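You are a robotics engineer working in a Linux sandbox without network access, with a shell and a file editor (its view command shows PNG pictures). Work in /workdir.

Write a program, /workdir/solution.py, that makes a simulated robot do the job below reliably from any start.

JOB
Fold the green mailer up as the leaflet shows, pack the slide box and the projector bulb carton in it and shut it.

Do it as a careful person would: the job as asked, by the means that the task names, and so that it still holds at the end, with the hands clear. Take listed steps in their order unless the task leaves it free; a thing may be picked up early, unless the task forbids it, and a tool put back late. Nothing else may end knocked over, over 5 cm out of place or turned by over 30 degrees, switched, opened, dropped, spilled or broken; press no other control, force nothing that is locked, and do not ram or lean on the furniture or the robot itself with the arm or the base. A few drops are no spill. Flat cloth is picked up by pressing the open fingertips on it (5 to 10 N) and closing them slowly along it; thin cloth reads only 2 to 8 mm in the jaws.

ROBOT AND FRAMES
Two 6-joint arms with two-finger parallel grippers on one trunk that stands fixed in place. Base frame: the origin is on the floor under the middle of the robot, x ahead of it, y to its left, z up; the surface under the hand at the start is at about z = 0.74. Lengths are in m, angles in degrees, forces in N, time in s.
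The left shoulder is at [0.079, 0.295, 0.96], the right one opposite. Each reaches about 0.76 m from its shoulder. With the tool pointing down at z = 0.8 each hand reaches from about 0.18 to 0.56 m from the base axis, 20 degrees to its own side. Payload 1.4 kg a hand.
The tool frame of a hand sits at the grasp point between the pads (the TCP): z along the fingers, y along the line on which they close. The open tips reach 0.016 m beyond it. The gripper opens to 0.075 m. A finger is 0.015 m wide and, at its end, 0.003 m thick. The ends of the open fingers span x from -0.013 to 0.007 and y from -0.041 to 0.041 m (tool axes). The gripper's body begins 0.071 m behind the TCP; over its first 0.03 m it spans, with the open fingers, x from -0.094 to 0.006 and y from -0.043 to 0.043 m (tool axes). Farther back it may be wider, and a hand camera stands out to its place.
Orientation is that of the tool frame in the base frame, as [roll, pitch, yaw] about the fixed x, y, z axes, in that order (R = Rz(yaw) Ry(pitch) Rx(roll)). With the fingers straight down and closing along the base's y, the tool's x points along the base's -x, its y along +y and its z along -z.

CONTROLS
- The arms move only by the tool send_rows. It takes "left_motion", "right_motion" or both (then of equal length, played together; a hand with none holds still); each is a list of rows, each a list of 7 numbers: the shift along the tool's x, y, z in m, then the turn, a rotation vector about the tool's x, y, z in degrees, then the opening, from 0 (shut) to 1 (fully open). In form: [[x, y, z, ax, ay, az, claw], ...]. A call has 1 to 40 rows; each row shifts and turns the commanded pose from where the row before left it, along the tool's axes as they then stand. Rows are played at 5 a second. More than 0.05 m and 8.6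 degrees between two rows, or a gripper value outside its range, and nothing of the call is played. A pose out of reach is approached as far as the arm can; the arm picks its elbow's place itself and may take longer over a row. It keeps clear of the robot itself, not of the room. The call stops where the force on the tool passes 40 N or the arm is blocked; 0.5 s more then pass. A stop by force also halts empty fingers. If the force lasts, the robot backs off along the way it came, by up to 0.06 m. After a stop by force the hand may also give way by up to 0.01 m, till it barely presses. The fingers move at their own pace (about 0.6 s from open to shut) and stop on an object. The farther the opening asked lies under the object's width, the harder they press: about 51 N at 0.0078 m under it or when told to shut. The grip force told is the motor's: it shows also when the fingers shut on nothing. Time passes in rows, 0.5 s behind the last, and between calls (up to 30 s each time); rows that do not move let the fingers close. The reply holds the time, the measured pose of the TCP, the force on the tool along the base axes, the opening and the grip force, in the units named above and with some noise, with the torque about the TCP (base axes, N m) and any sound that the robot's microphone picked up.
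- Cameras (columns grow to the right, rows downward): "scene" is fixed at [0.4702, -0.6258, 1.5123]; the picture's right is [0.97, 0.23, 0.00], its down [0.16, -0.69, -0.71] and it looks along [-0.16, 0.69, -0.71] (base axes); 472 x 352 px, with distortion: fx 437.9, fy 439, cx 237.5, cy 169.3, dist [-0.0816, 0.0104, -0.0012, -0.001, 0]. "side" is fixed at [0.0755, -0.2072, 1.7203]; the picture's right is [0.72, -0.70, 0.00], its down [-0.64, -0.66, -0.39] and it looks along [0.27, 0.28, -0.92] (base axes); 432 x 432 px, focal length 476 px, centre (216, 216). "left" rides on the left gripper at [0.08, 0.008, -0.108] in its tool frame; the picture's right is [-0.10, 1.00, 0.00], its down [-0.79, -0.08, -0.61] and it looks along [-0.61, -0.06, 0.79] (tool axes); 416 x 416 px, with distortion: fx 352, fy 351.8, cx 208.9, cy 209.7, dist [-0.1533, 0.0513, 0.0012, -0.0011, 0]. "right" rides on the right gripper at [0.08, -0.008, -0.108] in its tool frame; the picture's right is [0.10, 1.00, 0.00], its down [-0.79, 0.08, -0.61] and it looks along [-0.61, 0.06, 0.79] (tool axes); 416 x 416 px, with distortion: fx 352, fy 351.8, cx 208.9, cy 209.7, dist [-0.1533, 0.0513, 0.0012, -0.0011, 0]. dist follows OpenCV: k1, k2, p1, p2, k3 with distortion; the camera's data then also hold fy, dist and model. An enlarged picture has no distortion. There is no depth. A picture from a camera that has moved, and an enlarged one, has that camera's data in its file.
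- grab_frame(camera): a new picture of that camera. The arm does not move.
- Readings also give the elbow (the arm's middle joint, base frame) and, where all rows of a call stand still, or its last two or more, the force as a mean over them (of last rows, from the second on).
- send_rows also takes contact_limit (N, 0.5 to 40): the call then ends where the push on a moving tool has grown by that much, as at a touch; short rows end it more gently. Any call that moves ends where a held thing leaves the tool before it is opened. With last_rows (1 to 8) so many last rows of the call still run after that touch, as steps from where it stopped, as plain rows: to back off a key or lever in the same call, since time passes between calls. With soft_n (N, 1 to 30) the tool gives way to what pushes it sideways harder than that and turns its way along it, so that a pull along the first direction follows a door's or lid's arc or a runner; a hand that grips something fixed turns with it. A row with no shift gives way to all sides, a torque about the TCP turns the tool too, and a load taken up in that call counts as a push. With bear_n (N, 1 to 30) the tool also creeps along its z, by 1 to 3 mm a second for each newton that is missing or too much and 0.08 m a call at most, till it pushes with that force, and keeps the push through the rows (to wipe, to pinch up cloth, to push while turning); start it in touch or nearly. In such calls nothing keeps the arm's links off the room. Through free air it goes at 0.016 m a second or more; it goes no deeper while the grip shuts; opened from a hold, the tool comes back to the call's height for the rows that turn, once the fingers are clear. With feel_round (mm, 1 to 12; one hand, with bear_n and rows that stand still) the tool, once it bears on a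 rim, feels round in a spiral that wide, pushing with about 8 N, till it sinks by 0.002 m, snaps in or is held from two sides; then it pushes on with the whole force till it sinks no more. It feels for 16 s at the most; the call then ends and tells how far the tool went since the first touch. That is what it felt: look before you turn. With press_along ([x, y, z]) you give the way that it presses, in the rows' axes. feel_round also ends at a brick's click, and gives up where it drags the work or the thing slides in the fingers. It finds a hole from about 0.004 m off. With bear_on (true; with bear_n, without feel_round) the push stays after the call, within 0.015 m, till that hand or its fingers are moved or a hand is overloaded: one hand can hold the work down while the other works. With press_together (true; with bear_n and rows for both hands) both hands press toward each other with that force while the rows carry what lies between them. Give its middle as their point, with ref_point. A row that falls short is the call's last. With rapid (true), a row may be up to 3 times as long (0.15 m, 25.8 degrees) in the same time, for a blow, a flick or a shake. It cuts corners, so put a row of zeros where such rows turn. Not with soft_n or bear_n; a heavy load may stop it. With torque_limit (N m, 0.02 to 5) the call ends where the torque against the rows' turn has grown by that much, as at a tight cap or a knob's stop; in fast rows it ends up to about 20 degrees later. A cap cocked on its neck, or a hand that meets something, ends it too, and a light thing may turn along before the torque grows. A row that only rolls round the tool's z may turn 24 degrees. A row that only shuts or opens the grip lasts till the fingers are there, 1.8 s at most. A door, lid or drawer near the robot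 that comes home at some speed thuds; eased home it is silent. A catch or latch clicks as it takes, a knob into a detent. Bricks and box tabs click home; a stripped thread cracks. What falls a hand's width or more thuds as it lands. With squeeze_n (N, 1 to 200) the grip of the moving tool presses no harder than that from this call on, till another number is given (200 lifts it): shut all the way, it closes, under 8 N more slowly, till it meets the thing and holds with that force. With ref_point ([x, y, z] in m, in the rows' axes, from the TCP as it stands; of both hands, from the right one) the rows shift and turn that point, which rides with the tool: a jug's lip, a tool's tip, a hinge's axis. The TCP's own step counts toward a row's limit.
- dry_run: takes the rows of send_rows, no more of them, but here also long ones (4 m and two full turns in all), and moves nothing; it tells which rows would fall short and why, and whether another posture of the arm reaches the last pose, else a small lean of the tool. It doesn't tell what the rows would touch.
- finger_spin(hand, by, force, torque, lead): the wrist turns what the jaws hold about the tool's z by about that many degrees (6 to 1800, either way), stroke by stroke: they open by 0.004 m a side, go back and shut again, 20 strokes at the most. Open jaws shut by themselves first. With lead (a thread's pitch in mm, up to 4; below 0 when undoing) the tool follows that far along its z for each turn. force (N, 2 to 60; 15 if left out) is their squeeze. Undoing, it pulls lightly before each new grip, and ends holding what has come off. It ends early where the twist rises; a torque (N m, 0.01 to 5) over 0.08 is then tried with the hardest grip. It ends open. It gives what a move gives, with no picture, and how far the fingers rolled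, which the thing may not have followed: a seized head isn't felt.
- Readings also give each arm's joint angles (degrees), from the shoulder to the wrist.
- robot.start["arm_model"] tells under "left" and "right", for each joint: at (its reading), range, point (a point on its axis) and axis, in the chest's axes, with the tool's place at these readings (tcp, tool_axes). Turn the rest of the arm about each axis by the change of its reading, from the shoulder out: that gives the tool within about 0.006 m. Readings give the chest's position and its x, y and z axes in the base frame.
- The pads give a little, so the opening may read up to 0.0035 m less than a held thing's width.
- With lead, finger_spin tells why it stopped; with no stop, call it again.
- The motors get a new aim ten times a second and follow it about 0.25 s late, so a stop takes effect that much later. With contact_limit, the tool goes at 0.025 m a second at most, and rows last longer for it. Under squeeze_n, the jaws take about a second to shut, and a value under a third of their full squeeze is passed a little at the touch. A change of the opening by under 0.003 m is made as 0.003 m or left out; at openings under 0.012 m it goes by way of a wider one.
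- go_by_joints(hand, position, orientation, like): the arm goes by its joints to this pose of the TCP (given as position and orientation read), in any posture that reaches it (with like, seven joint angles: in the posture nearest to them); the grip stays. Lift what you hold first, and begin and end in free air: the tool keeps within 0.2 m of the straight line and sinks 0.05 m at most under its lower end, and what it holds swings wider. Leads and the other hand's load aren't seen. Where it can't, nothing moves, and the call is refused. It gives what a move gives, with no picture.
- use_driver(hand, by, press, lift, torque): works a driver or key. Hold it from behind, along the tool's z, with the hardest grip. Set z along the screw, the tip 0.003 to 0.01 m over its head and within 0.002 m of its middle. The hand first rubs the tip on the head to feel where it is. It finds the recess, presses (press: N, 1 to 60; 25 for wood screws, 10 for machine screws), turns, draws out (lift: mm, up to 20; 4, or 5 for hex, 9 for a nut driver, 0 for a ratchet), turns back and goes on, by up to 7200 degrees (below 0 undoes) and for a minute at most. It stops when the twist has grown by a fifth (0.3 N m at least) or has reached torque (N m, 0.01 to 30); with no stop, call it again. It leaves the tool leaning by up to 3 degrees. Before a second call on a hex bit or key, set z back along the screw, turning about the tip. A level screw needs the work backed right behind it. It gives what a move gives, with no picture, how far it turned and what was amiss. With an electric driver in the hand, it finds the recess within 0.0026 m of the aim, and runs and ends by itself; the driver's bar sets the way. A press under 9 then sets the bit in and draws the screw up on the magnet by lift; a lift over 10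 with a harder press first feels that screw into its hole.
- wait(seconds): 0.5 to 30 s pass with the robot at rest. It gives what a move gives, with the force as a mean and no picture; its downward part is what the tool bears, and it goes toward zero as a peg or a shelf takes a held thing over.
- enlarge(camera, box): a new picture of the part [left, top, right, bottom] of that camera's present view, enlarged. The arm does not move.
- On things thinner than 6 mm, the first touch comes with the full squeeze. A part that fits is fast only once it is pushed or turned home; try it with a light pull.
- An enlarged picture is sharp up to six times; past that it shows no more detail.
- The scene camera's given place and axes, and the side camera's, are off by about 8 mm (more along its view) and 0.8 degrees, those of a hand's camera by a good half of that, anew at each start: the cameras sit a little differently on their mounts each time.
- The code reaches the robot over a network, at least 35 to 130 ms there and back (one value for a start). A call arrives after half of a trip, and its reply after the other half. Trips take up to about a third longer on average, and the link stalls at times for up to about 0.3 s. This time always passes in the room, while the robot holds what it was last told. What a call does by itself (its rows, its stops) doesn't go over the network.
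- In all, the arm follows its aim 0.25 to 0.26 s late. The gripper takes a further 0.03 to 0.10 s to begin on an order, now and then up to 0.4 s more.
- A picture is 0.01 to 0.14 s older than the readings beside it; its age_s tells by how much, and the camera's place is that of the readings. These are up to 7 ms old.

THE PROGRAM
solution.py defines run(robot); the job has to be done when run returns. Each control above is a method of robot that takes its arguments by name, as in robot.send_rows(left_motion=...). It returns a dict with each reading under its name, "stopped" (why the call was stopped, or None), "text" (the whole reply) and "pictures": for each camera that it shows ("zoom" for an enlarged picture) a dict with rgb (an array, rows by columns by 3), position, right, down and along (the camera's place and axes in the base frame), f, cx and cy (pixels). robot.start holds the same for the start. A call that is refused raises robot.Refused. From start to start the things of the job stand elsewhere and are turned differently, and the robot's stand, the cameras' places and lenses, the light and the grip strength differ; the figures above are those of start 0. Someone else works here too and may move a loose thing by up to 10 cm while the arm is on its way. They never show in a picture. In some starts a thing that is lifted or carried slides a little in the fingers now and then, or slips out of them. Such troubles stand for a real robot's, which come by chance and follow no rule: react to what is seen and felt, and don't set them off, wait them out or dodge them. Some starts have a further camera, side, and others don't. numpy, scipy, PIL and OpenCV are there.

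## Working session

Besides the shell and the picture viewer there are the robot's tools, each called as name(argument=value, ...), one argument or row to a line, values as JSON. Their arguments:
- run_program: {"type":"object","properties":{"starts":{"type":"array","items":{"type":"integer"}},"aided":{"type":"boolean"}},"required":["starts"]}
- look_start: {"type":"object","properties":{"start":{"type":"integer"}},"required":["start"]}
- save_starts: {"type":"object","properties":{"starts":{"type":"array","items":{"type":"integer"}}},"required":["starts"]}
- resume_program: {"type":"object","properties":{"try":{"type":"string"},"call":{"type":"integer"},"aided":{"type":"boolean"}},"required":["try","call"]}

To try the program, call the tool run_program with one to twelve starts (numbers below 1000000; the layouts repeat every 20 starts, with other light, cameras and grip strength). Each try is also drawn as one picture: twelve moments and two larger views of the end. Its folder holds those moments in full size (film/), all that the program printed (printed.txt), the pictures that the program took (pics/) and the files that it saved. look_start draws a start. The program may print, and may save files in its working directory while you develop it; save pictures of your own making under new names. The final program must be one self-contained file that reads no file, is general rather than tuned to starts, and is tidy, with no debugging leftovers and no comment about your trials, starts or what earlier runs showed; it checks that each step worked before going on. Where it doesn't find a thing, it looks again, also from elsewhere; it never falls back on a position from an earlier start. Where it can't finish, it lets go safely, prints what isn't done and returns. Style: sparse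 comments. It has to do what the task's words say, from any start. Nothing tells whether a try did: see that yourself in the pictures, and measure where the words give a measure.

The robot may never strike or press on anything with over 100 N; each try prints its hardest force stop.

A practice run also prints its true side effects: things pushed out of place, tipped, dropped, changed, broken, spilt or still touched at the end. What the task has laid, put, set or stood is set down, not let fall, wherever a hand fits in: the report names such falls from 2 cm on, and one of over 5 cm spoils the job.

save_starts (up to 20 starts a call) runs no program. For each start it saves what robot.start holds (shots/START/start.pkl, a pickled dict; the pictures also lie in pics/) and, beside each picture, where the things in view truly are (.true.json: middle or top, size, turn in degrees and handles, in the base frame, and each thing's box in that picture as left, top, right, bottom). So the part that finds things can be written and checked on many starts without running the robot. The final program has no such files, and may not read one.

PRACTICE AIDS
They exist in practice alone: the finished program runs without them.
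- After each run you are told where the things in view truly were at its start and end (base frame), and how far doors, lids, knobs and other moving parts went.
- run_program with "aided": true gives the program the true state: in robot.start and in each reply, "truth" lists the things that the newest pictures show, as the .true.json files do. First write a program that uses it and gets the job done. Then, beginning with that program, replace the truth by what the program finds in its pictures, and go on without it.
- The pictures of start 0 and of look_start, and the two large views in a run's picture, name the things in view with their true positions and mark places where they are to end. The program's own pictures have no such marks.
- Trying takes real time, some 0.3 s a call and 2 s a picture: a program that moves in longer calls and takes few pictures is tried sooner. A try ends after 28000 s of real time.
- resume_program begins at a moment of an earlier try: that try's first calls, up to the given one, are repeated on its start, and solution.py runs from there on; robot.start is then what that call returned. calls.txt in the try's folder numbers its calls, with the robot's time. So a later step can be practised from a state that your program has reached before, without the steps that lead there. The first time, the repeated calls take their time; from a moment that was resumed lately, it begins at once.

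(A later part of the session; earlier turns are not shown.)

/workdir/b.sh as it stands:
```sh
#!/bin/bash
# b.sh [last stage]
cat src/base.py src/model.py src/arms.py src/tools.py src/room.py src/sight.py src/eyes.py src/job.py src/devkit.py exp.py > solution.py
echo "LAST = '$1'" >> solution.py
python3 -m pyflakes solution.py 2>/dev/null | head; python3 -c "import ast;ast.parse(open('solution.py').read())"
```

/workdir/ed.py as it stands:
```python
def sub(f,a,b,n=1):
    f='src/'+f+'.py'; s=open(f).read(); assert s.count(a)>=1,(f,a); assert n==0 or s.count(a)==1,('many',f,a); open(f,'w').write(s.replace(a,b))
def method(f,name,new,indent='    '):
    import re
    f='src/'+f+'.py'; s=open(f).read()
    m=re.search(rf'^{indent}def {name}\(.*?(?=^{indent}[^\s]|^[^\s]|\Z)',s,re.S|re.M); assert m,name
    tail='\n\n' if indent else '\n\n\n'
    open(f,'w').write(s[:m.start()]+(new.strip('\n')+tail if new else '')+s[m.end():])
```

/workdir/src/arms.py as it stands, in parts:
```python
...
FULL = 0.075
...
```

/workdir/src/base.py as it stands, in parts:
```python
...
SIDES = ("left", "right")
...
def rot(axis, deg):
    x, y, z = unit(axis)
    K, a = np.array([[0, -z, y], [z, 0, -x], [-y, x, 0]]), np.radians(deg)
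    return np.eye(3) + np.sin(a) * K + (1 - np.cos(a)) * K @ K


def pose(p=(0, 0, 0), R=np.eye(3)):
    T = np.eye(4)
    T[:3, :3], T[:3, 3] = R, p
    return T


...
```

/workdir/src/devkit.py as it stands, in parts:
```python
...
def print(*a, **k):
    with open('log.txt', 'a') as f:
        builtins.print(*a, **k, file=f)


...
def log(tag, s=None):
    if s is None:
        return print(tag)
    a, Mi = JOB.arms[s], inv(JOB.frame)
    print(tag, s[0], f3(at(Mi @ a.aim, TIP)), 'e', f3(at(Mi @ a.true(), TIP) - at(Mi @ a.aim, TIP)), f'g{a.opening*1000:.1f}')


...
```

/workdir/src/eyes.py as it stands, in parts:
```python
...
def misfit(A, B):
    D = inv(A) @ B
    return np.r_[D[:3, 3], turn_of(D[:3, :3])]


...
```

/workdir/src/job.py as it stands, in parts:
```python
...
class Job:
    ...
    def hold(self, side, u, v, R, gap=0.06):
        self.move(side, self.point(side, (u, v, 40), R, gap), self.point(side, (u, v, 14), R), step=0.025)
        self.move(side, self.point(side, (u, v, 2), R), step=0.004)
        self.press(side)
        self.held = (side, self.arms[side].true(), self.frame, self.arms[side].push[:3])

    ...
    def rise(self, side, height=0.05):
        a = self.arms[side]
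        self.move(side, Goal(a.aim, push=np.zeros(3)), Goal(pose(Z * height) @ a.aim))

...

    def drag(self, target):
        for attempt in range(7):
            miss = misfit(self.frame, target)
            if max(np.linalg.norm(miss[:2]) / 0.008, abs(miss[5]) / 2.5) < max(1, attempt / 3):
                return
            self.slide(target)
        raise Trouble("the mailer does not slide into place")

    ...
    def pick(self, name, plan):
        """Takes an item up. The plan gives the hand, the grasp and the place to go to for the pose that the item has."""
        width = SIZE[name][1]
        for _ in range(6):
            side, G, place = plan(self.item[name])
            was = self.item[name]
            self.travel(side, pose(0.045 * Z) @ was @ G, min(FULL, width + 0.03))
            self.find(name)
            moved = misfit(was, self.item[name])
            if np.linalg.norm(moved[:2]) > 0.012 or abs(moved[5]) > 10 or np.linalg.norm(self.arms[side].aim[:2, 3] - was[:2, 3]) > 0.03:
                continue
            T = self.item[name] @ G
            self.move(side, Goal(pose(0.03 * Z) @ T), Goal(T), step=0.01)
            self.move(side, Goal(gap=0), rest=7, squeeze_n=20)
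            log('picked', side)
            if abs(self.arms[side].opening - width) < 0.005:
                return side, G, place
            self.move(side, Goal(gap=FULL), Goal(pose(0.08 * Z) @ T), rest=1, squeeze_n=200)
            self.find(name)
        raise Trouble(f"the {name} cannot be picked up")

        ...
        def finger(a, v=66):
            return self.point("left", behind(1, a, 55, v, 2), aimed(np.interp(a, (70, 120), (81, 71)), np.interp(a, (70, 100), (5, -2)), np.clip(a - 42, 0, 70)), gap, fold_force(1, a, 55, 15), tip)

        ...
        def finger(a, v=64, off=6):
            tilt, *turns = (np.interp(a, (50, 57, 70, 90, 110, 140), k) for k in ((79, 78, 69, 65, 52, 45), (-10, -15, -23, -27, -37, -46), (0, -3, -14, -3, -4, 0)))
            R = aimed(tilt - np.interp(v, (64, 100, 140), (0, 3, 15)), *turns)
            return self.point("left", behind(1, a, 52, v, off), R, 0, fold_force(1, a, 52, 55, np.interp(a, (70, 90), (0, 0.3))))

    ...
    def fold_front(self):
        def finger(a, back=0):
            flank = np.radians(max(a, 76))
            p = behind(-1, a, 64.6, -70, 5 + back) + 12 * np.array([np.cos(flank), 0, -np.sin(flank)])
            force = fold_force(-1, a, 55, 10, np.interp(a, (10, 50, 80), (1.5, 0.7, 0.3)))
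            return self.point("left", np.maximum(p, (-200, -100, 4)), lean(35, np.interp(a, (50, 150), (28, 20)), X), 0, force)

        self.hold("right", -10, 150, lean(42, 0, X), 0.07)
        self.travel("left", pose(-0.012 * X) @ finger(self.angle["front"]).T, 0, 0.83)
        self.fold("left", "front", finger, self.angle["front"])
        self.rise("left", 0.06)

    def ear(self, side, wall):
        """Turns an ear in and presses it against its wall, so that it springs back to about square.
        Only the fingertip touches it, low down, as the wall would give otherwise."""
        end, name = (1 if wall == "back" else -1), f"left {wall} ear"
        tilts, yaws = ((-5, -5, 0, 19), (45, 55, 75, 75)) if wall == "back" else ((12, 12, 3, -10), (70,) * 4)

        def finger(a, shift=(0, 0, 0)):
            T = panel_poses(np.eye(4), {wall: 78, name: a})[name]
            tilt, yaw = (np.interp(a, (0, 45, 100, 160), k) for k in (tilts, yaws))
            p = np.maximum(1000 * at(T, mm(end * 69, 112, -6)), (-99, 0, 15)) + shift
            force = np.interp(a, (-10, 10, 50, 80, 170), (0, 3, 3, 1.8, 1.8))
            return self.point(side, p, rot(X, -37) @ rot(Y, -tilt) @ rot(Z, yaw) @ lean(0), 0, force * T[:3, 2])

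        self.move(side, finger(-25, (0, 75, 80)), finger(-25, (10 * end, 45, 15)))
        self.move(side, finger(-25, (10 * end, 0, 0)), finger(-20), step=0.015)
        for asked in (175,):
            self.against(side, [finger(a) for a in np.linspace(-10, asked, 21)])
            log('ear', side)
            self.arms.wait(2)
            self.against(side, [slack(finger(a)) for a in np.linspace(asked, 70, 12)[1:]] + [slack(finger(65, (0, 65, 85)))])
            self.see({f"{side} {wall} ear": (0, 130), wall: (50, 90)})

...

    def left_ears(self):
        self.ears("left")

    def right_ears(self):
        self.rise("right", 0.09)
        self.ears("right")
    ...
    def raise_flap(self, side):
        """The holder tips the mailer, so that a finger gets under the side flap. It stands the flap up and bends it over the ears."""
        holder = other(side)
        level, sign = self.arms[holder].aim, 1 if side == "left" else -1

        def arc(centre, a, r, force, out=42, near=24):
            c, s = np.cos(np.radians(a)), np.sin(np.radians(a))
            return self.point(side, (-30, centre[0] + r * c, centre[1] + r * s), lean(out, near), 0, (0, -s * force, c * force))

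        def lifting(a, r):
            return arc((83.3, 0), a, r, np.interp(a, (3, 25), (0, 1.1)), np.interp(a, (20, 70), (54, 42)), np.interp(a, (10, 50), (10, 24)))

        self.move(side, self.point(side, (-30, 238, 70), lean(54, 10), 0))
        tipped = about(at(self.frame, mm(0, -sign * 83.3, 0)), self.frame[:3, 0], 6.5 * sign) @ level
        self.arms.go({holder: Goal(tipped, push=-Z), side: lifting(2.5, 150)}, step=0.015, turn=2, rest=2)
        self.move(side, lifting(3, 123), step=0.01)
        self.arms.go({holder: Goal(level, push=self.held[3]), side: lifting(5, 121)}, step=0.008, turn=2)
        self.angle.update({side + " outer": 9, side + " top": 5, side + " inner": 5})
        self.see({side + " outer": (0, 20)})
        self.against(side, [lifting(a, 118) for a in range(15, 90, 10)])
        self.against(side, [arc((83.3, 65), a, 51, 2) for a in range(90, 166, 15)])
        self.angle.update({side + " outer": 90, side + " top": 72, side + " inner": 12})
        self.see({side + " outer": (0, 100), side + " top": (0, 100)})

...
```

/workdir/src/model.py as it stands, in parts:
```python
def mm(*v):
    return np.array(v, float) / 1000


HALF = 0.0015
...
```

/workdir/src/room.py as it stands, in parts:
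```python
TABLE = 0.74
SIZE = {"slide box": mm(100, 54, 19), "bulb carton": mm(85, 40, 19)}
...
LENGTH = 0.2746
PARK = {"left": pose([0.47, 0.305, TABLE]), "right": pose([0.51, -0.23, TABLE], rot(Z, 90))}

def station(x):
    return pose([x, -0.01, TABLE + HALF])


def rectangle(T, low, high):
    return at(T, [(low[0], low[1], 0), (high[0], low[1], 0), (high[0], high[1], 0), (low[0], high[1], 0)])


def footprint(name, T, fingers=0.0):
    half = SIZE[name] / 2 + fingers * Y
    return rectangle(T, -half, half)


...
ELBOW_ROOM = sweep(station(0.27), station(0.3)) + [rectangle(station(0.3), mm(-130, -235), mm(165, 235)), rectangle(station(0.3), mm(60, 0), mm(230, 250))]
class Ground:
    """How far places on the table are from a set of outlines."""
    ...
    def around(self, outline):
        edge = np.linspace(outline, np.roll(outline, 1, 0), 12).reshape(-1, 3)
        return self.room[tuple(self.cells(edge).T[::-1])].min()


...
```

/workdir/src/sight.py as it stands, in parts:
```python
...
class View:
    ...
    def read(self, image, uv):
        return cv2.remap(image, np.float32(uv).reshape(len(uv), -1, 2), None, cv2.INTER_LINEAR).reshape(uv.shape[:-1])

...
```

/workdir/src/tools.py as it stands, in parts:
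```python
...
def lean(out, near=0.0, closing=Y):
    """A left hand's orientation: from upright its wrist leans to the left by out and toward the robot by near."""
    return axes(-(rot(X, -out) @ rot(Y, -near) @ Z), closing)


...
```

View /workdir/v/a.png

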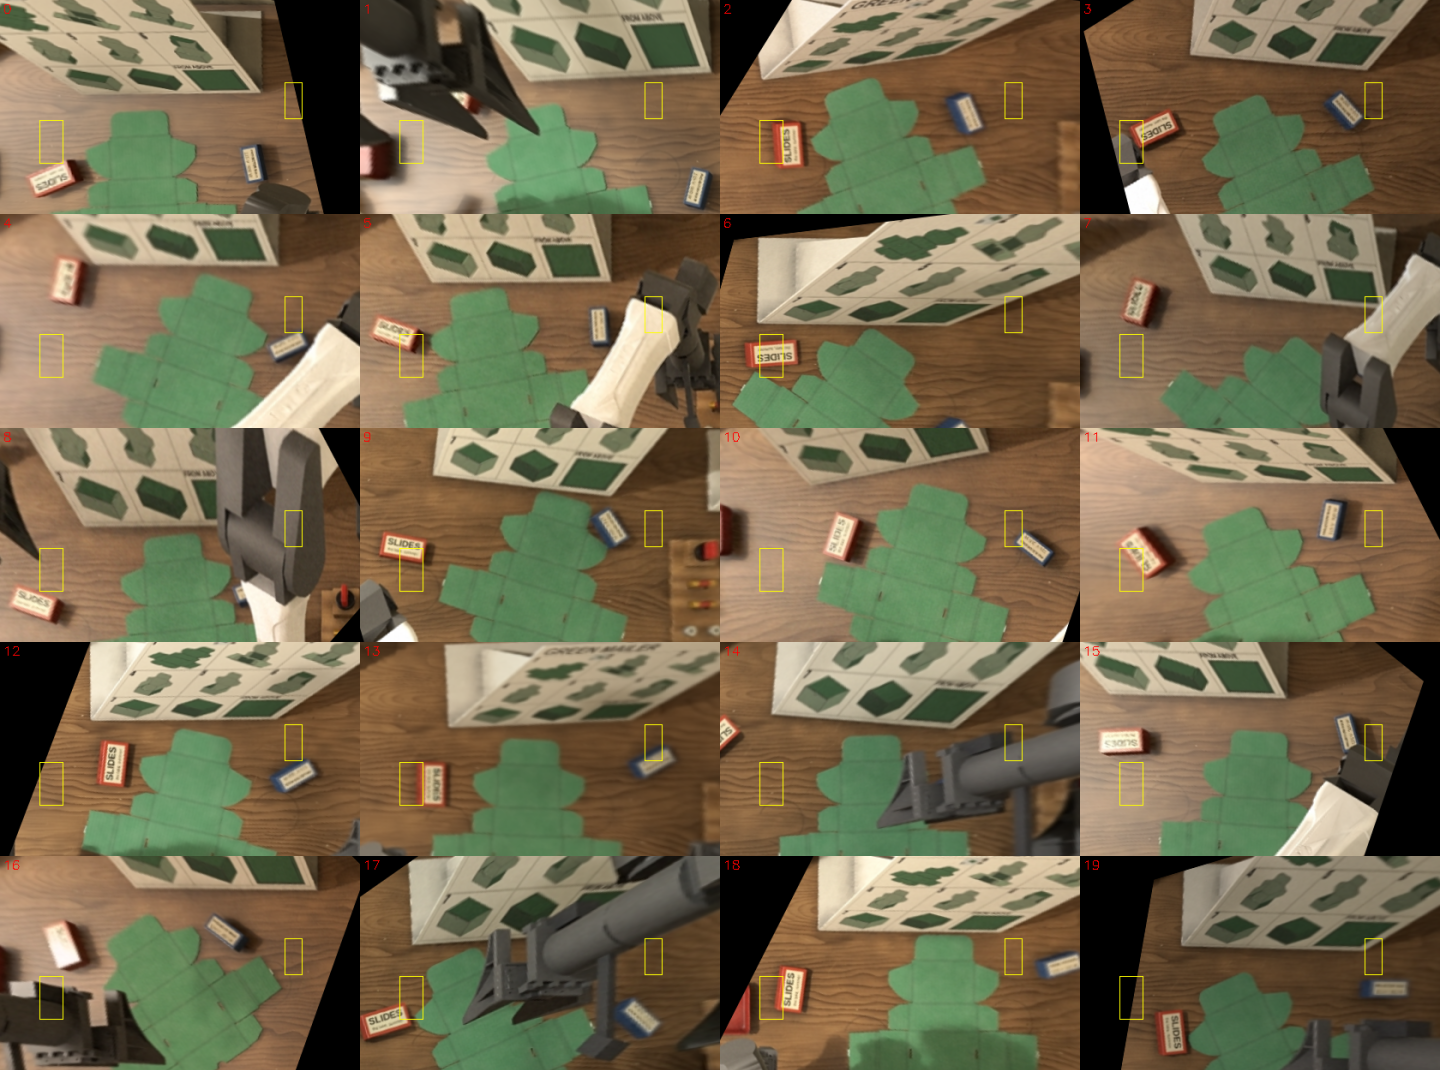

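```bash
cd /workdir && python3 - <<'E'
from ed import *
sub('room','PARK = {"left": pose([0.47, 0.305, TABLE]), "right": pose([0.51, -0.23, TABLE], rot(Z, 90))}','PARK = {"left": pose([0.47, 0.3, TABLE]), "right": pose([0.455, -0.272, TABLE])}')
sub('room','pose([x, -0.01, TABLE + HALF])','pose([x, 0, TABLE + HALF])')
s=open('src/room.py').read()
import re
s=re.sub(r'ELBOW_ROOM = .*','ELBOW_ROOM = [rectangle(station(0), mm(150, -232), mm(575, 245)), rectangle(station(0), mm(270, -340), mm(392, 340))]',s)
open('src/room.py','w').write(s)
sub('job','finger(-25, (10 * end, 45, 15))','finger(-25, (10 * end, 42, 28))')
sub('job','min(FULL, width + 0.03)','min(FULL, width + 0.024)')
sub('job','np.interp(a, (20, 70), (54, 42))','np.interp(a, (20, 70), (52, 42))')
sub('job','lean(54, 10), 0))','lean(52, 10), 0))')
E
python3 fake.py | head -9; ./b.sh right_ears; python3 - <<'E'
import sys; sys.path.insert(0,'/workdir')
from lib import *
for s,n in zip(SIDES,SIZE): print(Ground(ELBOW_ROOM).around(footprint(n,PARK[s])))
E
```

```text
2049
0.27 raise_back 140 spare 7 lean 0 plate 27
0.27 fold_front 81 spare 4 lean 0 plate 6
0.27 upright 64 spare 2 lean 1 plate 85
0.27 tuck 99 spare 8 lean 0 plate 96
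0.27 wing1 86 spare 2 lean 3 plate 77
0.27 wing2 123 spare 2 lean 3 plate 75
2004
0.305 raise_back 140 spare 7 lean 0 plate 60
0.028
0.020000001
```

```bash
cd /workdir && python3 - <<'E'
from ed import *
sub('job','np.interp(a, (50, 150), (28, 20)), X)','np.interp(a, (50, 150), (near, 20)), X)')
sub('job','''        self.hold("right", -10, 150, lean(42, 0, X), 0.07)
''','''        near = np.interp(self.frame[0, 3], (0.38, 0.405), (21, 29))
        self.hold("right", -10, 150, lean(42, 0, X), 0.07)
''')
sub('job','''    def drag(self, target):
''','''    def drag(self, target, loose=1):
''')
sub('job','< max(1, attempt / 3):','< max(loose, attempt / 3):')
sub('job','''    def left_ears(self):
''','''    def left_ears(self):
        if np.abs(misfit(self.frame, station(0.4))[[0, 1, 5]] / (0.014, 0.02, 6)).max() > 1:
            self.rise("right", 0.06)
            self.drag(station(0.4))
''')
s=open('src/job.py').read().replace('def drag(self, target, loose=1)','def drag(self, target)').replace('max(loose, attempt','max(1, attempt'); open('src/job.py','w').write(s)
E
cat > lg.sh <<'E'
#!/bin/bash
# lg.sh run from_stage [to_stage] : part of each log
for d in runs/$1_start*; do echo "#### ${d##*_}"; awk -v a="$2" -v b="$3" 'BEGIN{p=(a=="")} p{print} $1=="=="&&$2==a{p=1} $1=="=="&&$2==b{exit}' $d/log.txt | cut -c1-170; done
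E
cat > st.sh <<'E'
#!/bin/bash
# st.sh run n : how each ended
for d in runs/$1_start*; do echo "#### ${d##*_} $(grep '==' $d/log.txt | tail -1) $(grep -i error $d/printed.txt | tail -1 | cut -c1-150)"; grep -v '^==\|^end' $d/log.txt | tail -${2:-1} | cut -c1-200; done
E
chmod +x lg.sh st.sh; ./b.sh
```

```text
(no output)
```

run_program(
  starts=[0,1,2,4,6,7,8,9,10,17,18,19],
  aided=true,
)

```text
start 0: the program ran to its end; ended at 197 s after 149 calls; force stops 0; side effects: ml box is still touched; ml box front is still touched; picture: runs/120_start0/film.png
truly, at the start (base frame, m): green mailer middle [0.27, 0.08, 0.741], turned -87.0 degrees; slide box middle [0.387, 0.28, 0.749], turned 113.0 degrees; green mailer inside top [0.274, 0.08, 0.743], turned -87.0 degrees; projector bulb carton middle [0.422, -0.182, 0.749], turned -169.0 degrees; cartridge fuse middle [0.271, -0.48, 0.761], turned -90.0 degrees; cartridge fuse middle [0.319, -0.48, 0.761], turned -90.0 degrees; main plug middle [0.39, -0.48, 0.772], turned -90.0 degrees; fuse parts board middle [0.3, -0.48, 0.752], turned -90.0 degrees; green mailer left back ear middle [0.348, 0.186, 0.741], turned to 0.0 degrees (shut 90.0, open 0.0); green mailer left wall top middle [0.264, 0.231, 0.741], turned to -0.0 degrees (shut 90.0, open 0.0); green mailer left outer wall middle [0.265, 0.196, 0.741], turned to -0.0 degrees (shut 90.0, open 0.0); green mailer left inner wall middle [0.262, 0.266, 0.741], turned to -0.0 degrees (shut 90.0, open 0.0); green mailer left lid wing middle [0.432, 0.183, 0.741], turned to 0.0 degrees (shut 90.0, open 0.0); green mailer back wall middle [0.354, 0.083, 0.741], turned to -0.0 degrees (shut 90.0, open 0.0); green mailer left front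 ear middle [0.183, 0.179, 0.741], turned to -0.0 degrees (shut 90.0, open 0.0); green mailer lid middle [0.437, 0.087, 0.741], turned to -0.0 degrees (shut 90.0, open 0.0)
truly, at the end (base frame, m): green mailer middle [0.274, 0.001, 0.741], turned -91.0 degrees; slide box middle [0.463, 0.301, 0.749], turned -179.0 degrees; green mailer inside top [0.278, 0.001, 0.743], turned -91.0 degrees; projector bulb carton middle [0.451, -0.271, 0.749], turned 179.0 degrees; green mailer right outer wall middle [0.273, -0.115, 0.741], turned to 0.0 degrees (shut 90.0, open 0.0); green mailer right front ear middle [0.191, -0.101, 0.742], turned to 0.0 degrees (shut 90.0, open 0.0); green mailer left back ear middle [0.355, 0.102, 0.755], turned to 2.7 degrees (shut 90.0, open 0.0); green mailer left lid wing middle [0.432, 0.095, 0.786], turned to 0.0 degrees (shut 90.0, open 0.0); green mailer right wall top middle [0.273, -0.151, 0.742], turned to 0.6 degrees (shut 90.0, open 0.0); green mailer front wall middle [0.191, 0.001, 0.742], turned to 0.1 degrees (shut 90.0, open 0.0); green mailer right back ear middle [0.353, -0.103, 0.754], turned to 0.2 degrees (shut 90.0, open 0.0); green mailer right inner wall middle [0.273, -0.186, 0.742], turned to -0.1 degrees (shut 90.0, open 0.0); green mailer left wall top middle [0.276, 0.152, 0.742], turned to 0.8 degrees (shut 90.0, open 0.0); green mailer left inner wall middle [0.276, 0.187, 0.742], turned to 0.2 degrees (shut 90.0, open 0.0); green mailer left outer wall middle [0.275, 0.117, 0.742], turned to -0.0 degrees (shut 90.0, open 0.0); green mailer back wall middle [0.356, 0.0, 0.754], turned to 23.2 degrees (shut 90.0, open 0.0)
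truly, parts that move: green mailer left back ear turns from 90 (shut) to 0 (open) degrees: 0 at the start, 0 to 12.7 on the way, 2.7 at the end; green mailer left wall top turns from 90 (shut) to 0 (open) degrees: -0 at the start, -0.2 to 0.8 on the way, 0.8 at the end; green mailer left outer wall turns from 90 (shut) to 0 (open) degrees: -0 at the start, -0.1 to 3.3 on the way, -0 at the end; green mailer left inner wall turns from 90 (shut) to 0 (open) degrees: -0 at the start, -0 to 0.3 on the way, 0.2 at the end; green mailer left lid wing turns from 90 (shut) to 0 (open) degrees: 0 at the start, 0 to 0 on the way, 0 at the end; green mailer back wall turns from 90 (shut) to 0 (open) degrees: -0 at the start, -0 to 62.8 on the way, 23.2 at the end; green mailer left front ear turns from 90 (shut) to 0 (open) degrees: -0 at the start, -0 to 3 on the way, 1.4 at the end; green mailer lid turns from 90 (shut) to 0 (open) degrees: -0 at the start, -0.7 to -0 on the way, -0.3 at the end

start 1: the program ran to its end; ended at 316 s after 215 calls; force stops 1, the hardest at 40 N; side effects: none; picture: runs/120_start1/film.png
truly, at the start (base frame, m): green mailer middle [0.289, -0.032, 0.741], turned -78.0 degrees; slide box middle [0.599, 0.169, 0.749], turned 170.0 degrees; green mailer inside top [0.293, -0.032, 0.743], turned -78.0 degrees; projector bulb carton middle [0.365, -0.361, 0.749], turned 165.0 degrees; steel wing nut middle [0.344, 0.596, 0.917], turned -90.0 degrees; pump strainer middle [0.375, 0.65, 0.904], turned -90.0 degrees; pump housing middle [0.384, 0.642, 0.869], turned -90.0 degrees; pump gasket middle [0.375, 0.65, 0.841], turned -90.0 degrees; pump motor middle [0.375, 0.65, 0.828], turned -90.0 degrees; worn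 impeller middle [0.27, 0.46, 0.753], turned -90.0 degrees; scrap tray middle [0.45, 0.415, 0.754], turned -90.0 degrees; green mailer right inner wall middle [0.328, -0.215, 0.741], turned to -0.0 degrees (shut 90.0, open 0.0); green mailer right wall top middle [0.32, -0.181, 0.741], turned to -0.0 degrees (shut 90.0, open 0.0); green mailer right outer wall middle [0.313, -0.146, 0.741], turned to -0.0 degrees (shut 90.0, open 0.0); green mailer right back ear middle [0.391, -0.116, 0.741], turned to 0.0 degrees (shut 90.0, open 0.0); green mailer right front ear middle [0.23, -0.15, 0.741], turned to -0.0 degrees (shut 90.0, open 0.0)
truly, at the end (base frame, m): green mailer middle [0.392, 0.003, 0.741], turned -90.0 degrees; slide box middle [0.455, 0.304, 0.749], turned -180.0 degrees; green mailer inside top [0.396, 0.003, 0.743], turned -90.0 degrees; projector bulb carton middle [0.447, -0.268, 0.749], turned -179.0 degrees; green mailer left front ear middle [0.31, 0.105, 0.75], turned to 1.0 degrees (shut 90.0, open 0.0); green mailer front wall middle [0.309, 0.003, 0.75], turned to 15.4 degrees (shut 90.0, open 0.0); green mailer right inner wall middle [0.393, -0.183, 0.742], turned to 0.3 degrees (shut 90.0, open 0.0); green mailer left outer wall middle [0.391, 0.119, 0.742], turned to 0.4 degrees (shut 90.0, open 0.0); green mailer right wall top middle [0.393, -0.148, 0.742], turned to 0.4 degrees (shut 90.0, open 0.0); green mailer right outer wall middle [0.393, -0.113, 0.742], turned to 0.2 degrees (shut 90.0, open 0.0); green mailer left wall top middle [0.391, 0.155, 0.742], turned to 0.4 degrees (shut 90.0, open 0.0); green mailer right back ear middle [0.458, -0.098, 0.77], turned to -9.0 degrees (shut 90.0, open 0.0); green mailer right lid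 wing middle [0.483, -0.092, 0.849], turned to 0.0 degrees (shut 90.0, open 0.0); green mailer right front ear middle [0.311, -0.1, 0.75], turned to 1.0 degrees (shut 90.0, open 0.0); green mailer left back ear middle [0.456, 0.106, 0.77], turned to -9.0 degrees (shut 90.0, open 0.0); green mailer left inner wall middle [0.391, 0.19, 0.743], turned to 0.2 degrees (shut 90.0, open 0.0)
truly, parts that move: green mailer right inner wall turns from 90 (shut) to 0 (open) degrees: -0 at the start, -0.1 to 1.8 on the way, 0.3 at the end; green mailer right wall top turns from 90 (shut) to 0 (open) degrees: -0 at the start, -1 to 2.4 on the way, 0.4 at the end; green mailer right outer wall turns from 90 (shut) to 0 (open) degrees: -0 at the start, -0.1 to 3 on the way, 0.2 at the end; green mailer right back ear turns from 90 (shut) to 0 (open) degrees: 0 at the start, -21.9 to 0 on the way, -9 at the end; green mailer right front ear turns from 90 (shut) to 0 (open) degrees: -0 at the start, -0 to 2.7 on the way, 1 at the end; green mailer left inner wall turns from 90 (shut) to 0 (open) degrees: -0 at the start, -0 to 0.7 on the way, 0.2 at the end; green mailer back wall turns from 90 (shut) to 0 (open) degrees: -0 at the start, -0 to 145.8 on the way, 70.1 at the end; green mailer lid turns from 90 (shut) to 0 (open) degrees: -0 at the start, -9.4 to 0.1 on the way, 0.1 at the end

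start 2: the program ran to its end; ended at 127 s after 106 calls; force stops 1, the hardest at 40 N; side effects: none; picture: runs/120_start2/film.png
truly, at the start (base frame, m): green mailer middle [0.349, 0.02, 0.741], turned -69.0 degrees; slide box middle [0.473, 0.265, 0.749], turned 4.0 degrees; green mailer inside top [0.352, 0.021, 0.743], turned -69.0 degrees; projector bulb carton middle [0.544, -0.141, 0.749], turned -157.0 degrees; knurled panel nut middle [0.31, -0.459, 0.755], turned -90.0 degrees; cartridge fuse middle [0.371, -0.43, 0.761], turned -90.0 degrees; cartridge fuse middle [0.419, -0.43, 0.761], turned -90.0 degrees; knurled panel nut middle [0.31, -0.401, 0.755], turned -90.0 degrees; fuse parts board middle [0.4, -0.43, 0.752], turned -90.0 degrees; main plug middle [0.49, -0.43, 0.772], turned -90.0 degrees; panel cover middle [0.308, -0.68, 0.751], turned -90.0 degrees; fuse panel middle [0.475, -0.68, 0.763], turned -90.0 degrees; worn impeller middle [0.32, 0.61, 0.753], turned -90.0 degrees; scrap tray middle [0.5, 0.565, 0.754], turned -90.0 degrees; pump strainer middle [0.425, 0.8, 0.904], turned -90.0 degrees; pump housing middle [0.434, 0.792, 0.869], turned -90.0 degrees
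truly, at the end (base frame, m): green mailer middle [0.32, 0.001, 0.742], turned -82.0 degrees; slide box middle [0.464, 0.3, 0.749], turned 0.0 degrees; green mailer inside top [0.324, 0.001, 0.743], turned -82.0 degrees; projector bulb carton middle [0.45, -0.271, 0.749], turned 179.0 degrees; green mailer left wall top middle [0.3, 0.151, 0.742], turned to 0.6 degrees (shut 90.0, open 0.0); green mailer left outer wall middle [0.304, 0.116, 0.742], turned to -0.0 degrees (shut 90.0, open 0.0); green mailer right front ear middle [0.251, -0.112, 0.742], turned to -0.0 degrees (shut 90.0, open 0.0); green mailer left inner wall middle [0.295, 0.186, 0.742], turned to -0.0 degrees (shut 90.0, open 0.0); green mailer right wall top middle [0.34, -0.15, 0.742], turned to 0.6 degrees (shut 90.0, open 0.0); green mailer right outer wall middle [0.335, -0.114, 0.742], turned to -0.0 degrees (shut 90.0, open 0.0); green mailer left front ear middle [0.224, 0.092, 0.742], turned to 0.0 degrees (shut 90.0, open 0.0); green mailer right inner wall middle [0.344, -0.184, 0.742], turned to -0.0 degrees (shut 90.0, open 0.0); green mailer left back ear middle [0.388, 0.113, 0.742], turned to 0.0 degrees (shut 90.0, open 0.0); green mailer front wall middle [0.237, -0.01, 0.742], turned to 0.0 degrees (shut 90.0, open 0.0); green mailer right back ear middle [0.415, -0.09, 0.742], turned to 0.0 degrees (shut 90.0, open 0.0); green mailer back wall middle [0.403, 0.012, 0.742], turned to -0.1 degrees (shut 90.0, open 0.0)
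truly, parts that move: green mailer left inner wall turns from 90 (shut) to 0 (open) degrees: -0 at the start, -0 to -0 on the way, -0 at the end; green mailer left wall top turns from 90 (shut) to 0 (open) degrees: -0 at the start, -0 to 0.6 on the way, 0.6 at the end; green mailer left outer wall turns from 90 (shut) to 0 (open) degrees: -0 at the start, -0.1 to -0 on the way, -0 at the end; green mailer back wall turns from 90 (shut) to 0 (open) degrees: -0 at the start, -0.1 to -0 on the way, -0.1 at the end; green mailer left back ear turns from 90 (shut) to 0 (open) degrees: 0 at the start, 0 to 0 on the way, 0 at the end; green mailer lid turns from 90 (shut) to 0 (open) degrees: -0 at the start, -0 to -0 on the way, -0 at the end; green mailer right back ear turns from 90 (shut) to 0 (open) degrees: 0 at the start, 0 to 0 on the way, 0 at the end; green mailer right outer wall turns from 90 (shut) to 0 (open) degrees: -0 at the start, -0.1 to -0 on the way, -0 at the end

start 4: the program ran to its end; ended at 803 s after 564 calls; force stops 0; side effects: none; picture: runs/120_start4/film.png
truly, at the start (base frame, m): green mailer middle [0.392, -0.016, 0.741], turned -108.0 degrees; slide box middle [0.645, 0.254, 0.749], turned 171.0 degrees; green mailer inside top [0.396, -0.017, 0.743], turned -108.0 degrees; projector bulb carton middle [0.501, -0.25, 0.749], turned 116.0 degrees; knurled panel nut middle [0.31, -0.509, 0.755], turned -90.0 degrees; cartridge fuse middle [0.371, -0.48, 0.761], turned -90.0 degrees; knurled panel nut middle [0.31, -0.451, 0.755], turned -90.0 degrees; cartridge fuse middle [0.419, -0.48, 0.761], turned -90.0 degrees; fuse parts board middle [0.4, -0.48, 0.752], turned -90.0 degrees; main plug middle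 [0.49, -0.48, 0.772], turned -90.0 degrees; worn impeller middle [0.32, 0.56, 0.753], turned -90.0 degrees; panel cover middle [0.308, -0.73, 0.751], turned -90.0 degrees; fuse panel middle [0.475, -0.73, 0.763], turned -90.0 degrees; pump strainer middle [0.425, 0.75, 0.904], turned -90.0 degrees; scrap tray middle [0.5, 0.515, 0.754], turned -90.0 degrees; pump housing middle [0.434, 0.742, 0.869], turned -90.0 degrees
truly, at the end (base frame, m): green mailer middle [0.323, 0.017, 0.742], turned -84.0 degrees; slide box middle [0.326, 0.016, 0.752], turned 95.0 degrees; green mailer inside top [0.327, 0.017, 0.743], turned -84.0 degrees; projector bulb carton middle [0.326, 0.017, 0.771], turned -86.0 degrees; green mailer lid middle [0.323, 0.017, 0.807], turned to 88.4 degrees (shut 90.0, open 0.0); green mailer left wall top middle [0.315, 0.097, 0.806], turned to 90.5 degrees (shut 90.0, open 0.0); green mailer tuck flap middle [0.274, 0.012, 0.778], turned to 91.3 degrees (shut 90.0, open 0.0); green mailer front wall middle [0.271, 0.012, 0.774], turned to 89.1 degrees (shut 90.0, open 0.0); green mailer left lid wing middle [0.316, 0.085, 0.783], turned to 97.3 degrees (shut 90.0, open 0.0); green mailer right wall top middle [0.331, -0.063, 0.806], turned to 95.1 degrees (shut 90.0, open 0.0); green mailer right lid wing middle [0.332, -0.076, 0.817], turned to -25.8 degrees (shut 90.0, open 0.0); green mailer left inner wall middle [0.315, 0.093, 0.775], turned to 88.9 degrees (shut 90.0, open 0.0); green mailer back wall middle [0.373, 0.022, 0.774], turned to 91.2 degrees (shut 90.0, open 0.0); green mailer left outer wall middle [0.315, 0.1, 0.774], turned to 89.6 degrees (shut 90.0, open 0.0); green mailer right inner wall middle [0.33, -0.059, 0.774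], turned to 84.3 degrees (shut 90.0, open 0.0); green mailer right outer wall middle [0.331, -0.066, 0.774], turned to 89.6 degrees (shut 90.0, open 0.0)
truly, parts that move: green mailer right inner wall turns from 90 (shut) to 0 (open) degrees: -0 at the start, -0.1 to 108.3 on the way, 84.3 at the end; green mailer right wall top turns from 90 (shut) to 0 (open) degrees: -0 at the start, -0.9 to 95.6 on the way, 95.1 at the end; green mailer back wall turns from 90 (shut) to 0 (open) degrees: -0 at the start, -0 to 146 on the way, 91.2 at the end; green mailer right outer wall turns from 90 (shut) to 0 (open) degrees: -0 at the start, -0.4 to 90.6 on the way, 89.6 at the end; green mailer right back ear turns from 90 (shut) to 0 (open) degrees: 0 at the start, -22.4 to 172 on the way, 89.5 at the end; green mailer front wall turns from 90 (shut) to 0 (open) degrees: 0 at the start, 0 to 146.5 on the way, 89.1 at the end; green mailer right front ear turns from 90 (shut) to 0 (open) degrees: -0 at the start, -23 to 172 on the way, 89.4 at the end; green mailer left outer wall turns from 90 (shut) to 0 (open) degrees: -0 at the start, -2.2 to 90.5 on the way, 89.6 at the end

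start 6: the program ran to its end; ended at 234 s after 177 calls; force stops 0; side effects: none; picture: runs/120_start6/film.png
truly, at the start (base frame, m): green mailer middle [0.283, 0.184, 0.741], turned -124.0 degrees; slide box middle [0.484, 0.311, 0.749], turned 95.0 degrees; green mailer inside top [0.287, 0.181, 0.743], turned -124.0 degrees; projector bulb carton middle [0.302, -0.078, 0.749], turned -52.0 degrees; green mailer right back ear middle [0.295, 0.053, 0.741], turned to 0.0 degrees (shut 90.0, open 0.0); green mailer right wall top middle [0.199, 0.058, 0.741], turned to -0.0 degrees (shut 90.0, open 0.0); green mailer right inner wall middle [0.179, 0.029, 0.741], turned to -0.0 degrees (shut 90.0, open 0.0); green mailer right outer wall middle [0.219, 0.087, 0.741], turned to -0.0 degrees (shut 90.0, open 0.0); green mailer right lid wing middle [0.368, 0.012, 0.741], turned to 0.0 degrees (shut 90.0, open 0.0); green mailer back wall middle [0.353, 0.137, 0.741], turned to -0.0 degrees (shut 90.0, open 0.0); green mailer left front ear middle [0.272, 0.315, 0.741], turned to -0.0 degrees (shut 90.0, open 0.0); green mailer lid middle [0.422, 0.091, 0.741], turned to -0.0 degrees (shut 90.0, open 0.0); green mailer left inner wall middle [0.387, 0.339, 0.741], turned to -0.0 degrees (shut 90.0, open 0.0); green mailer left wall top middle [0.368, 0.31, 0.741], turned to -0.0 degrees (shut 90.0, open 0.0); green mailer right front ear middle [0.158, 0.144, 0.741], turned to -0.0 degrees (shut 90.0, open 0.0); green mailer left outer wall middle [0.348, 0.28, 0.741], turned to -0.0 degrees (shut 90.0, open 0.0)
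truly, at the end (base frame, m): green mailer middle [0.285, 0.001, 0.742], turned -92.0 degrees; slide box middle [0.501, 0.292, 0.749], turned 180.0 degrees; green mailer inside top [0.289, 0.001, 0.743], turned -92.0 degrees; projector bulb carton middle [0.458, -0.275, 0.749], turned 0.0 degrees; green mailer left back ear middle [0.372, 0.1, 0.746], turned to 10.3 degrees (shut 90.0, open 0.0); green mailer left outer wall middle [0.29, 0.117, 0.741], turned to -0.0 degrees (shut 90.0, open 0.0); green mailer left wall top middle [0.291, 0.153, 0.742], turned to 0.7 degrees (shut 90.0, open 0.0); green mailer left inner wall middle [0.293, 0.188, 0.742], turned to 0.2 degrees (shut 90.0, open 0.0); green mailer right inner wall middle [0.277, -0.186, 0.742], turned to 0.0 degrees (shut 90.0, open 0.0); green mailer back wall middle [0.369, -0.002, 0.742], turned to 0.0 degrees (shut 90.0, open 0.0); green mailer right wall top middle [0.278, -0.151, 0.742], turned to 0.5 degrees (shut 90.0, open 0.0); green mailer left lid wing middle [0.455, 0.09, 0.742], turned to 0.1 degrees (shut 90.0, open 0.0); green mailer right outer wall middle [0.28, -0.115, 0.742], turned to 0.0 degrees (shut 90.0, open 0.0); green mailer left front ear middle [0.207, 0.107, 0.742], turned to 0.3 degrees (shut 90.0, open 0.0); green mailer lid middle [0.451, -0.006, 0.742], turned to 0.1 degrees (shut 90.0, open 0.0); green mailer right back ear middle [0.363, -0.105, 0.742], turned to 0.2 degrees (shut 90.0, open 0.0)
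truly, parts that move: green mailer right back ear turns from 90 (shut) to 0 (open) degrees: 0 at the start, 0 to 0.2 on the way, 0.2 at the end; green mailer right wall top turns from 90 (shut) to 0 (open) degrees: -0 at the start, -0 to 0.5 on the way, 0.5 at the end; green mailer right inner wall turns from 90 (shut) to 0 (open) degrees: -0 at the start, -0 to 0.1 on the way, 0 at the end; green mailer right outer wall turns from 90 (shut) to 0 (open) degrees: -0 at the start, -0.1 to -0 on the way, 0 at the end; green mailer right lid wing turns from 90 (shut) to 0 (open) degrees: 0 at the start, 0 to 0.1 on the way, 0.1 at the end; green mailer back wall turns from 90 (shut) to 0 (open) degrees: -0 at the start, -0 to 2.9 on the way, 0 at the end; green mailer left front ear turns from 90 (shut) to 0 (open) degrees: -0 at the start, -0 to 0.3 on the way, 0.3 at the end; green mailer lid turns from 90 (shut) to 0 (open) degrees: -0 at the start, -3.5 to 0.4 on the way, 0.1 at the end

start 7: the program ran to its end; ended at 196 s after 146 calls; force stops 0; side effects: ml box is still touched; ml box front is still touched; picture: runs/120_start7/film.png
truly, at the start (base frame, m): green mailer middle [0.281, 0.054, 0.741], turned -128.0 degrees; slide box middle [0.606, 0.294, 0.749], turned -17.0 degrees; green mailer inside top [0.284, 0.051, 0.743], turned -128.0 degrees; projector bulb carton middle [0.473, -0.245, 0.749], turned -37.0 degrees; cartridge fuse middle [0.369, -0.48, 0.761], turned -90.0 degrees; cartridge fuse middle [0.321, -0.48, 0.761], turned -90.0 degrees; main plug middle [0.44, -0.48, 0.772], turned -90.0 degrees; fuse parts board middle [0.35, -0.48, 0.752], turned -90.0 degrees; worn impeller middle [0.27, 0.56, 0.753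], turned -90.0 degrees; knurled panel nut middle [0.26, -0.509, 0.755], turned -90.0 degrees; knurled panel nut middle [0.26, -0.451, 0.755], turned -90.0 degrees; pump strainer middle [0.375, 0.75, 0.904], turned -90.0 degrees; pump housing middle [0.384, 0.742, 0.869], turned -90.0 degrees; pump gasket middle [0.375, 0.75, 0.841], turned -90.0 degrees; scrap tray middle [0.45, 0.515, 0.754], turned -90.0 degrees; pump motor middle [0.375, 0.75, 0.828], turned -90.0 degrees
truly, at the end (base frame, m): green mailer middle [0.271, 0.002, 0.741], turned -92.0 degrees; slide box middle [0.472, 0.3, 0.749], turned 1.0 degrees; green mailer inside top [0.275, 0.002, 0.743], turned -92.0 degrees; projector bulb carton middle [0.459, -0.271, 0.749], turned 0.0 degrees; green mailer right outer wall middle [0.268, -0.114, 0.741], turned to 0.0 degrees (shut 90.0, open 0.0); green mailer right front ear middle [0.186, -0.098, 0.742], turned to 0.1 degrees (shut 90.0, open 0.0); green mailer left back ear middle [0.354, 0.102, 0.754], turned to 4.3 degrees (shut 90.0, open 0.0); green mailer left lid wing middle [0.433, 0.093, 0.781], turned to 0.0 degrees (shut 90.0, open 0.0); green mailer right wall top middle [0.267, -0.15, 0.742], turned to 0.5 degrees (shut 90.0, open 0.0); green mailer front wall middle [0.188, 0.004, 0.742], turned to 0.3 degrees (shut 90.0, open 0.0); green mailer right back ear middle [0.349, -0.103, 0.752], turned to 0.0 degrees (shut 90.0, open 0.0); green mailer right inner wall middle [0.266, -0.185, 0.742], turned to -0.1 degrees (shut 90.0, open 0.0); green mailer left wall top middle [0.275, 0.154, 0.742], turned to 0.9 degrees (shut 90.0, open 0.0); green mailer left inner wall middle [0.276, 0.189, 0.742], turned to 0.1 degrees (shut 90.0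, open 0.0); green mailer left outer wall middle [0.274, 0.118, 0.742], turned to 0.0 degrees (shut 90.0, open 0.0); green mailer back wall middle [0.353, 0.0, 0.753], turned to 20.3 degrees (shut 90.0, open 0.0)
truly, parts that move: green mailer left front ear turns from 90 (shut) to 0 (open) degrees: -0 at the start, -0 to 3.4 on the way, 1.3 at the end; green mailer left inner wall turns from 90 (shut) to 0 (open) degrees: -0 at the start, -0 to 0.1 on the way, 0.1 at the end; green mailer left wall top turns from 90 (shut) to 0 (open) degrees: -0 at the start, -0 to 1 on the way, 0.9 at the end; green mailer back wall turns from 90 (shut) to 0 (open) degrees: -0 at the start, -0 to 57 on the way, 20.3 at the end; green mailer left back ear turns from 90 (shut) to 0 (open) degrees: 0 at the start, 0 to 14.1 on the way, 4.3 at the end; green mailer lid turns from 90 (shut) to 0 (open) degrees: -0 at the start, -0.6 to -0 on the way, -0.6 at the end; green mailer left lid wing turns from 90 (shut) to 0 (open) degrees: 0 at the start, 0 to 0.1 on the way, 0 at the end; green mailer left outer wall turns from 90 (shut) to 0 (open) degrees: -0 at the start, -0.1 to 3.7 on the way, 0 at the end

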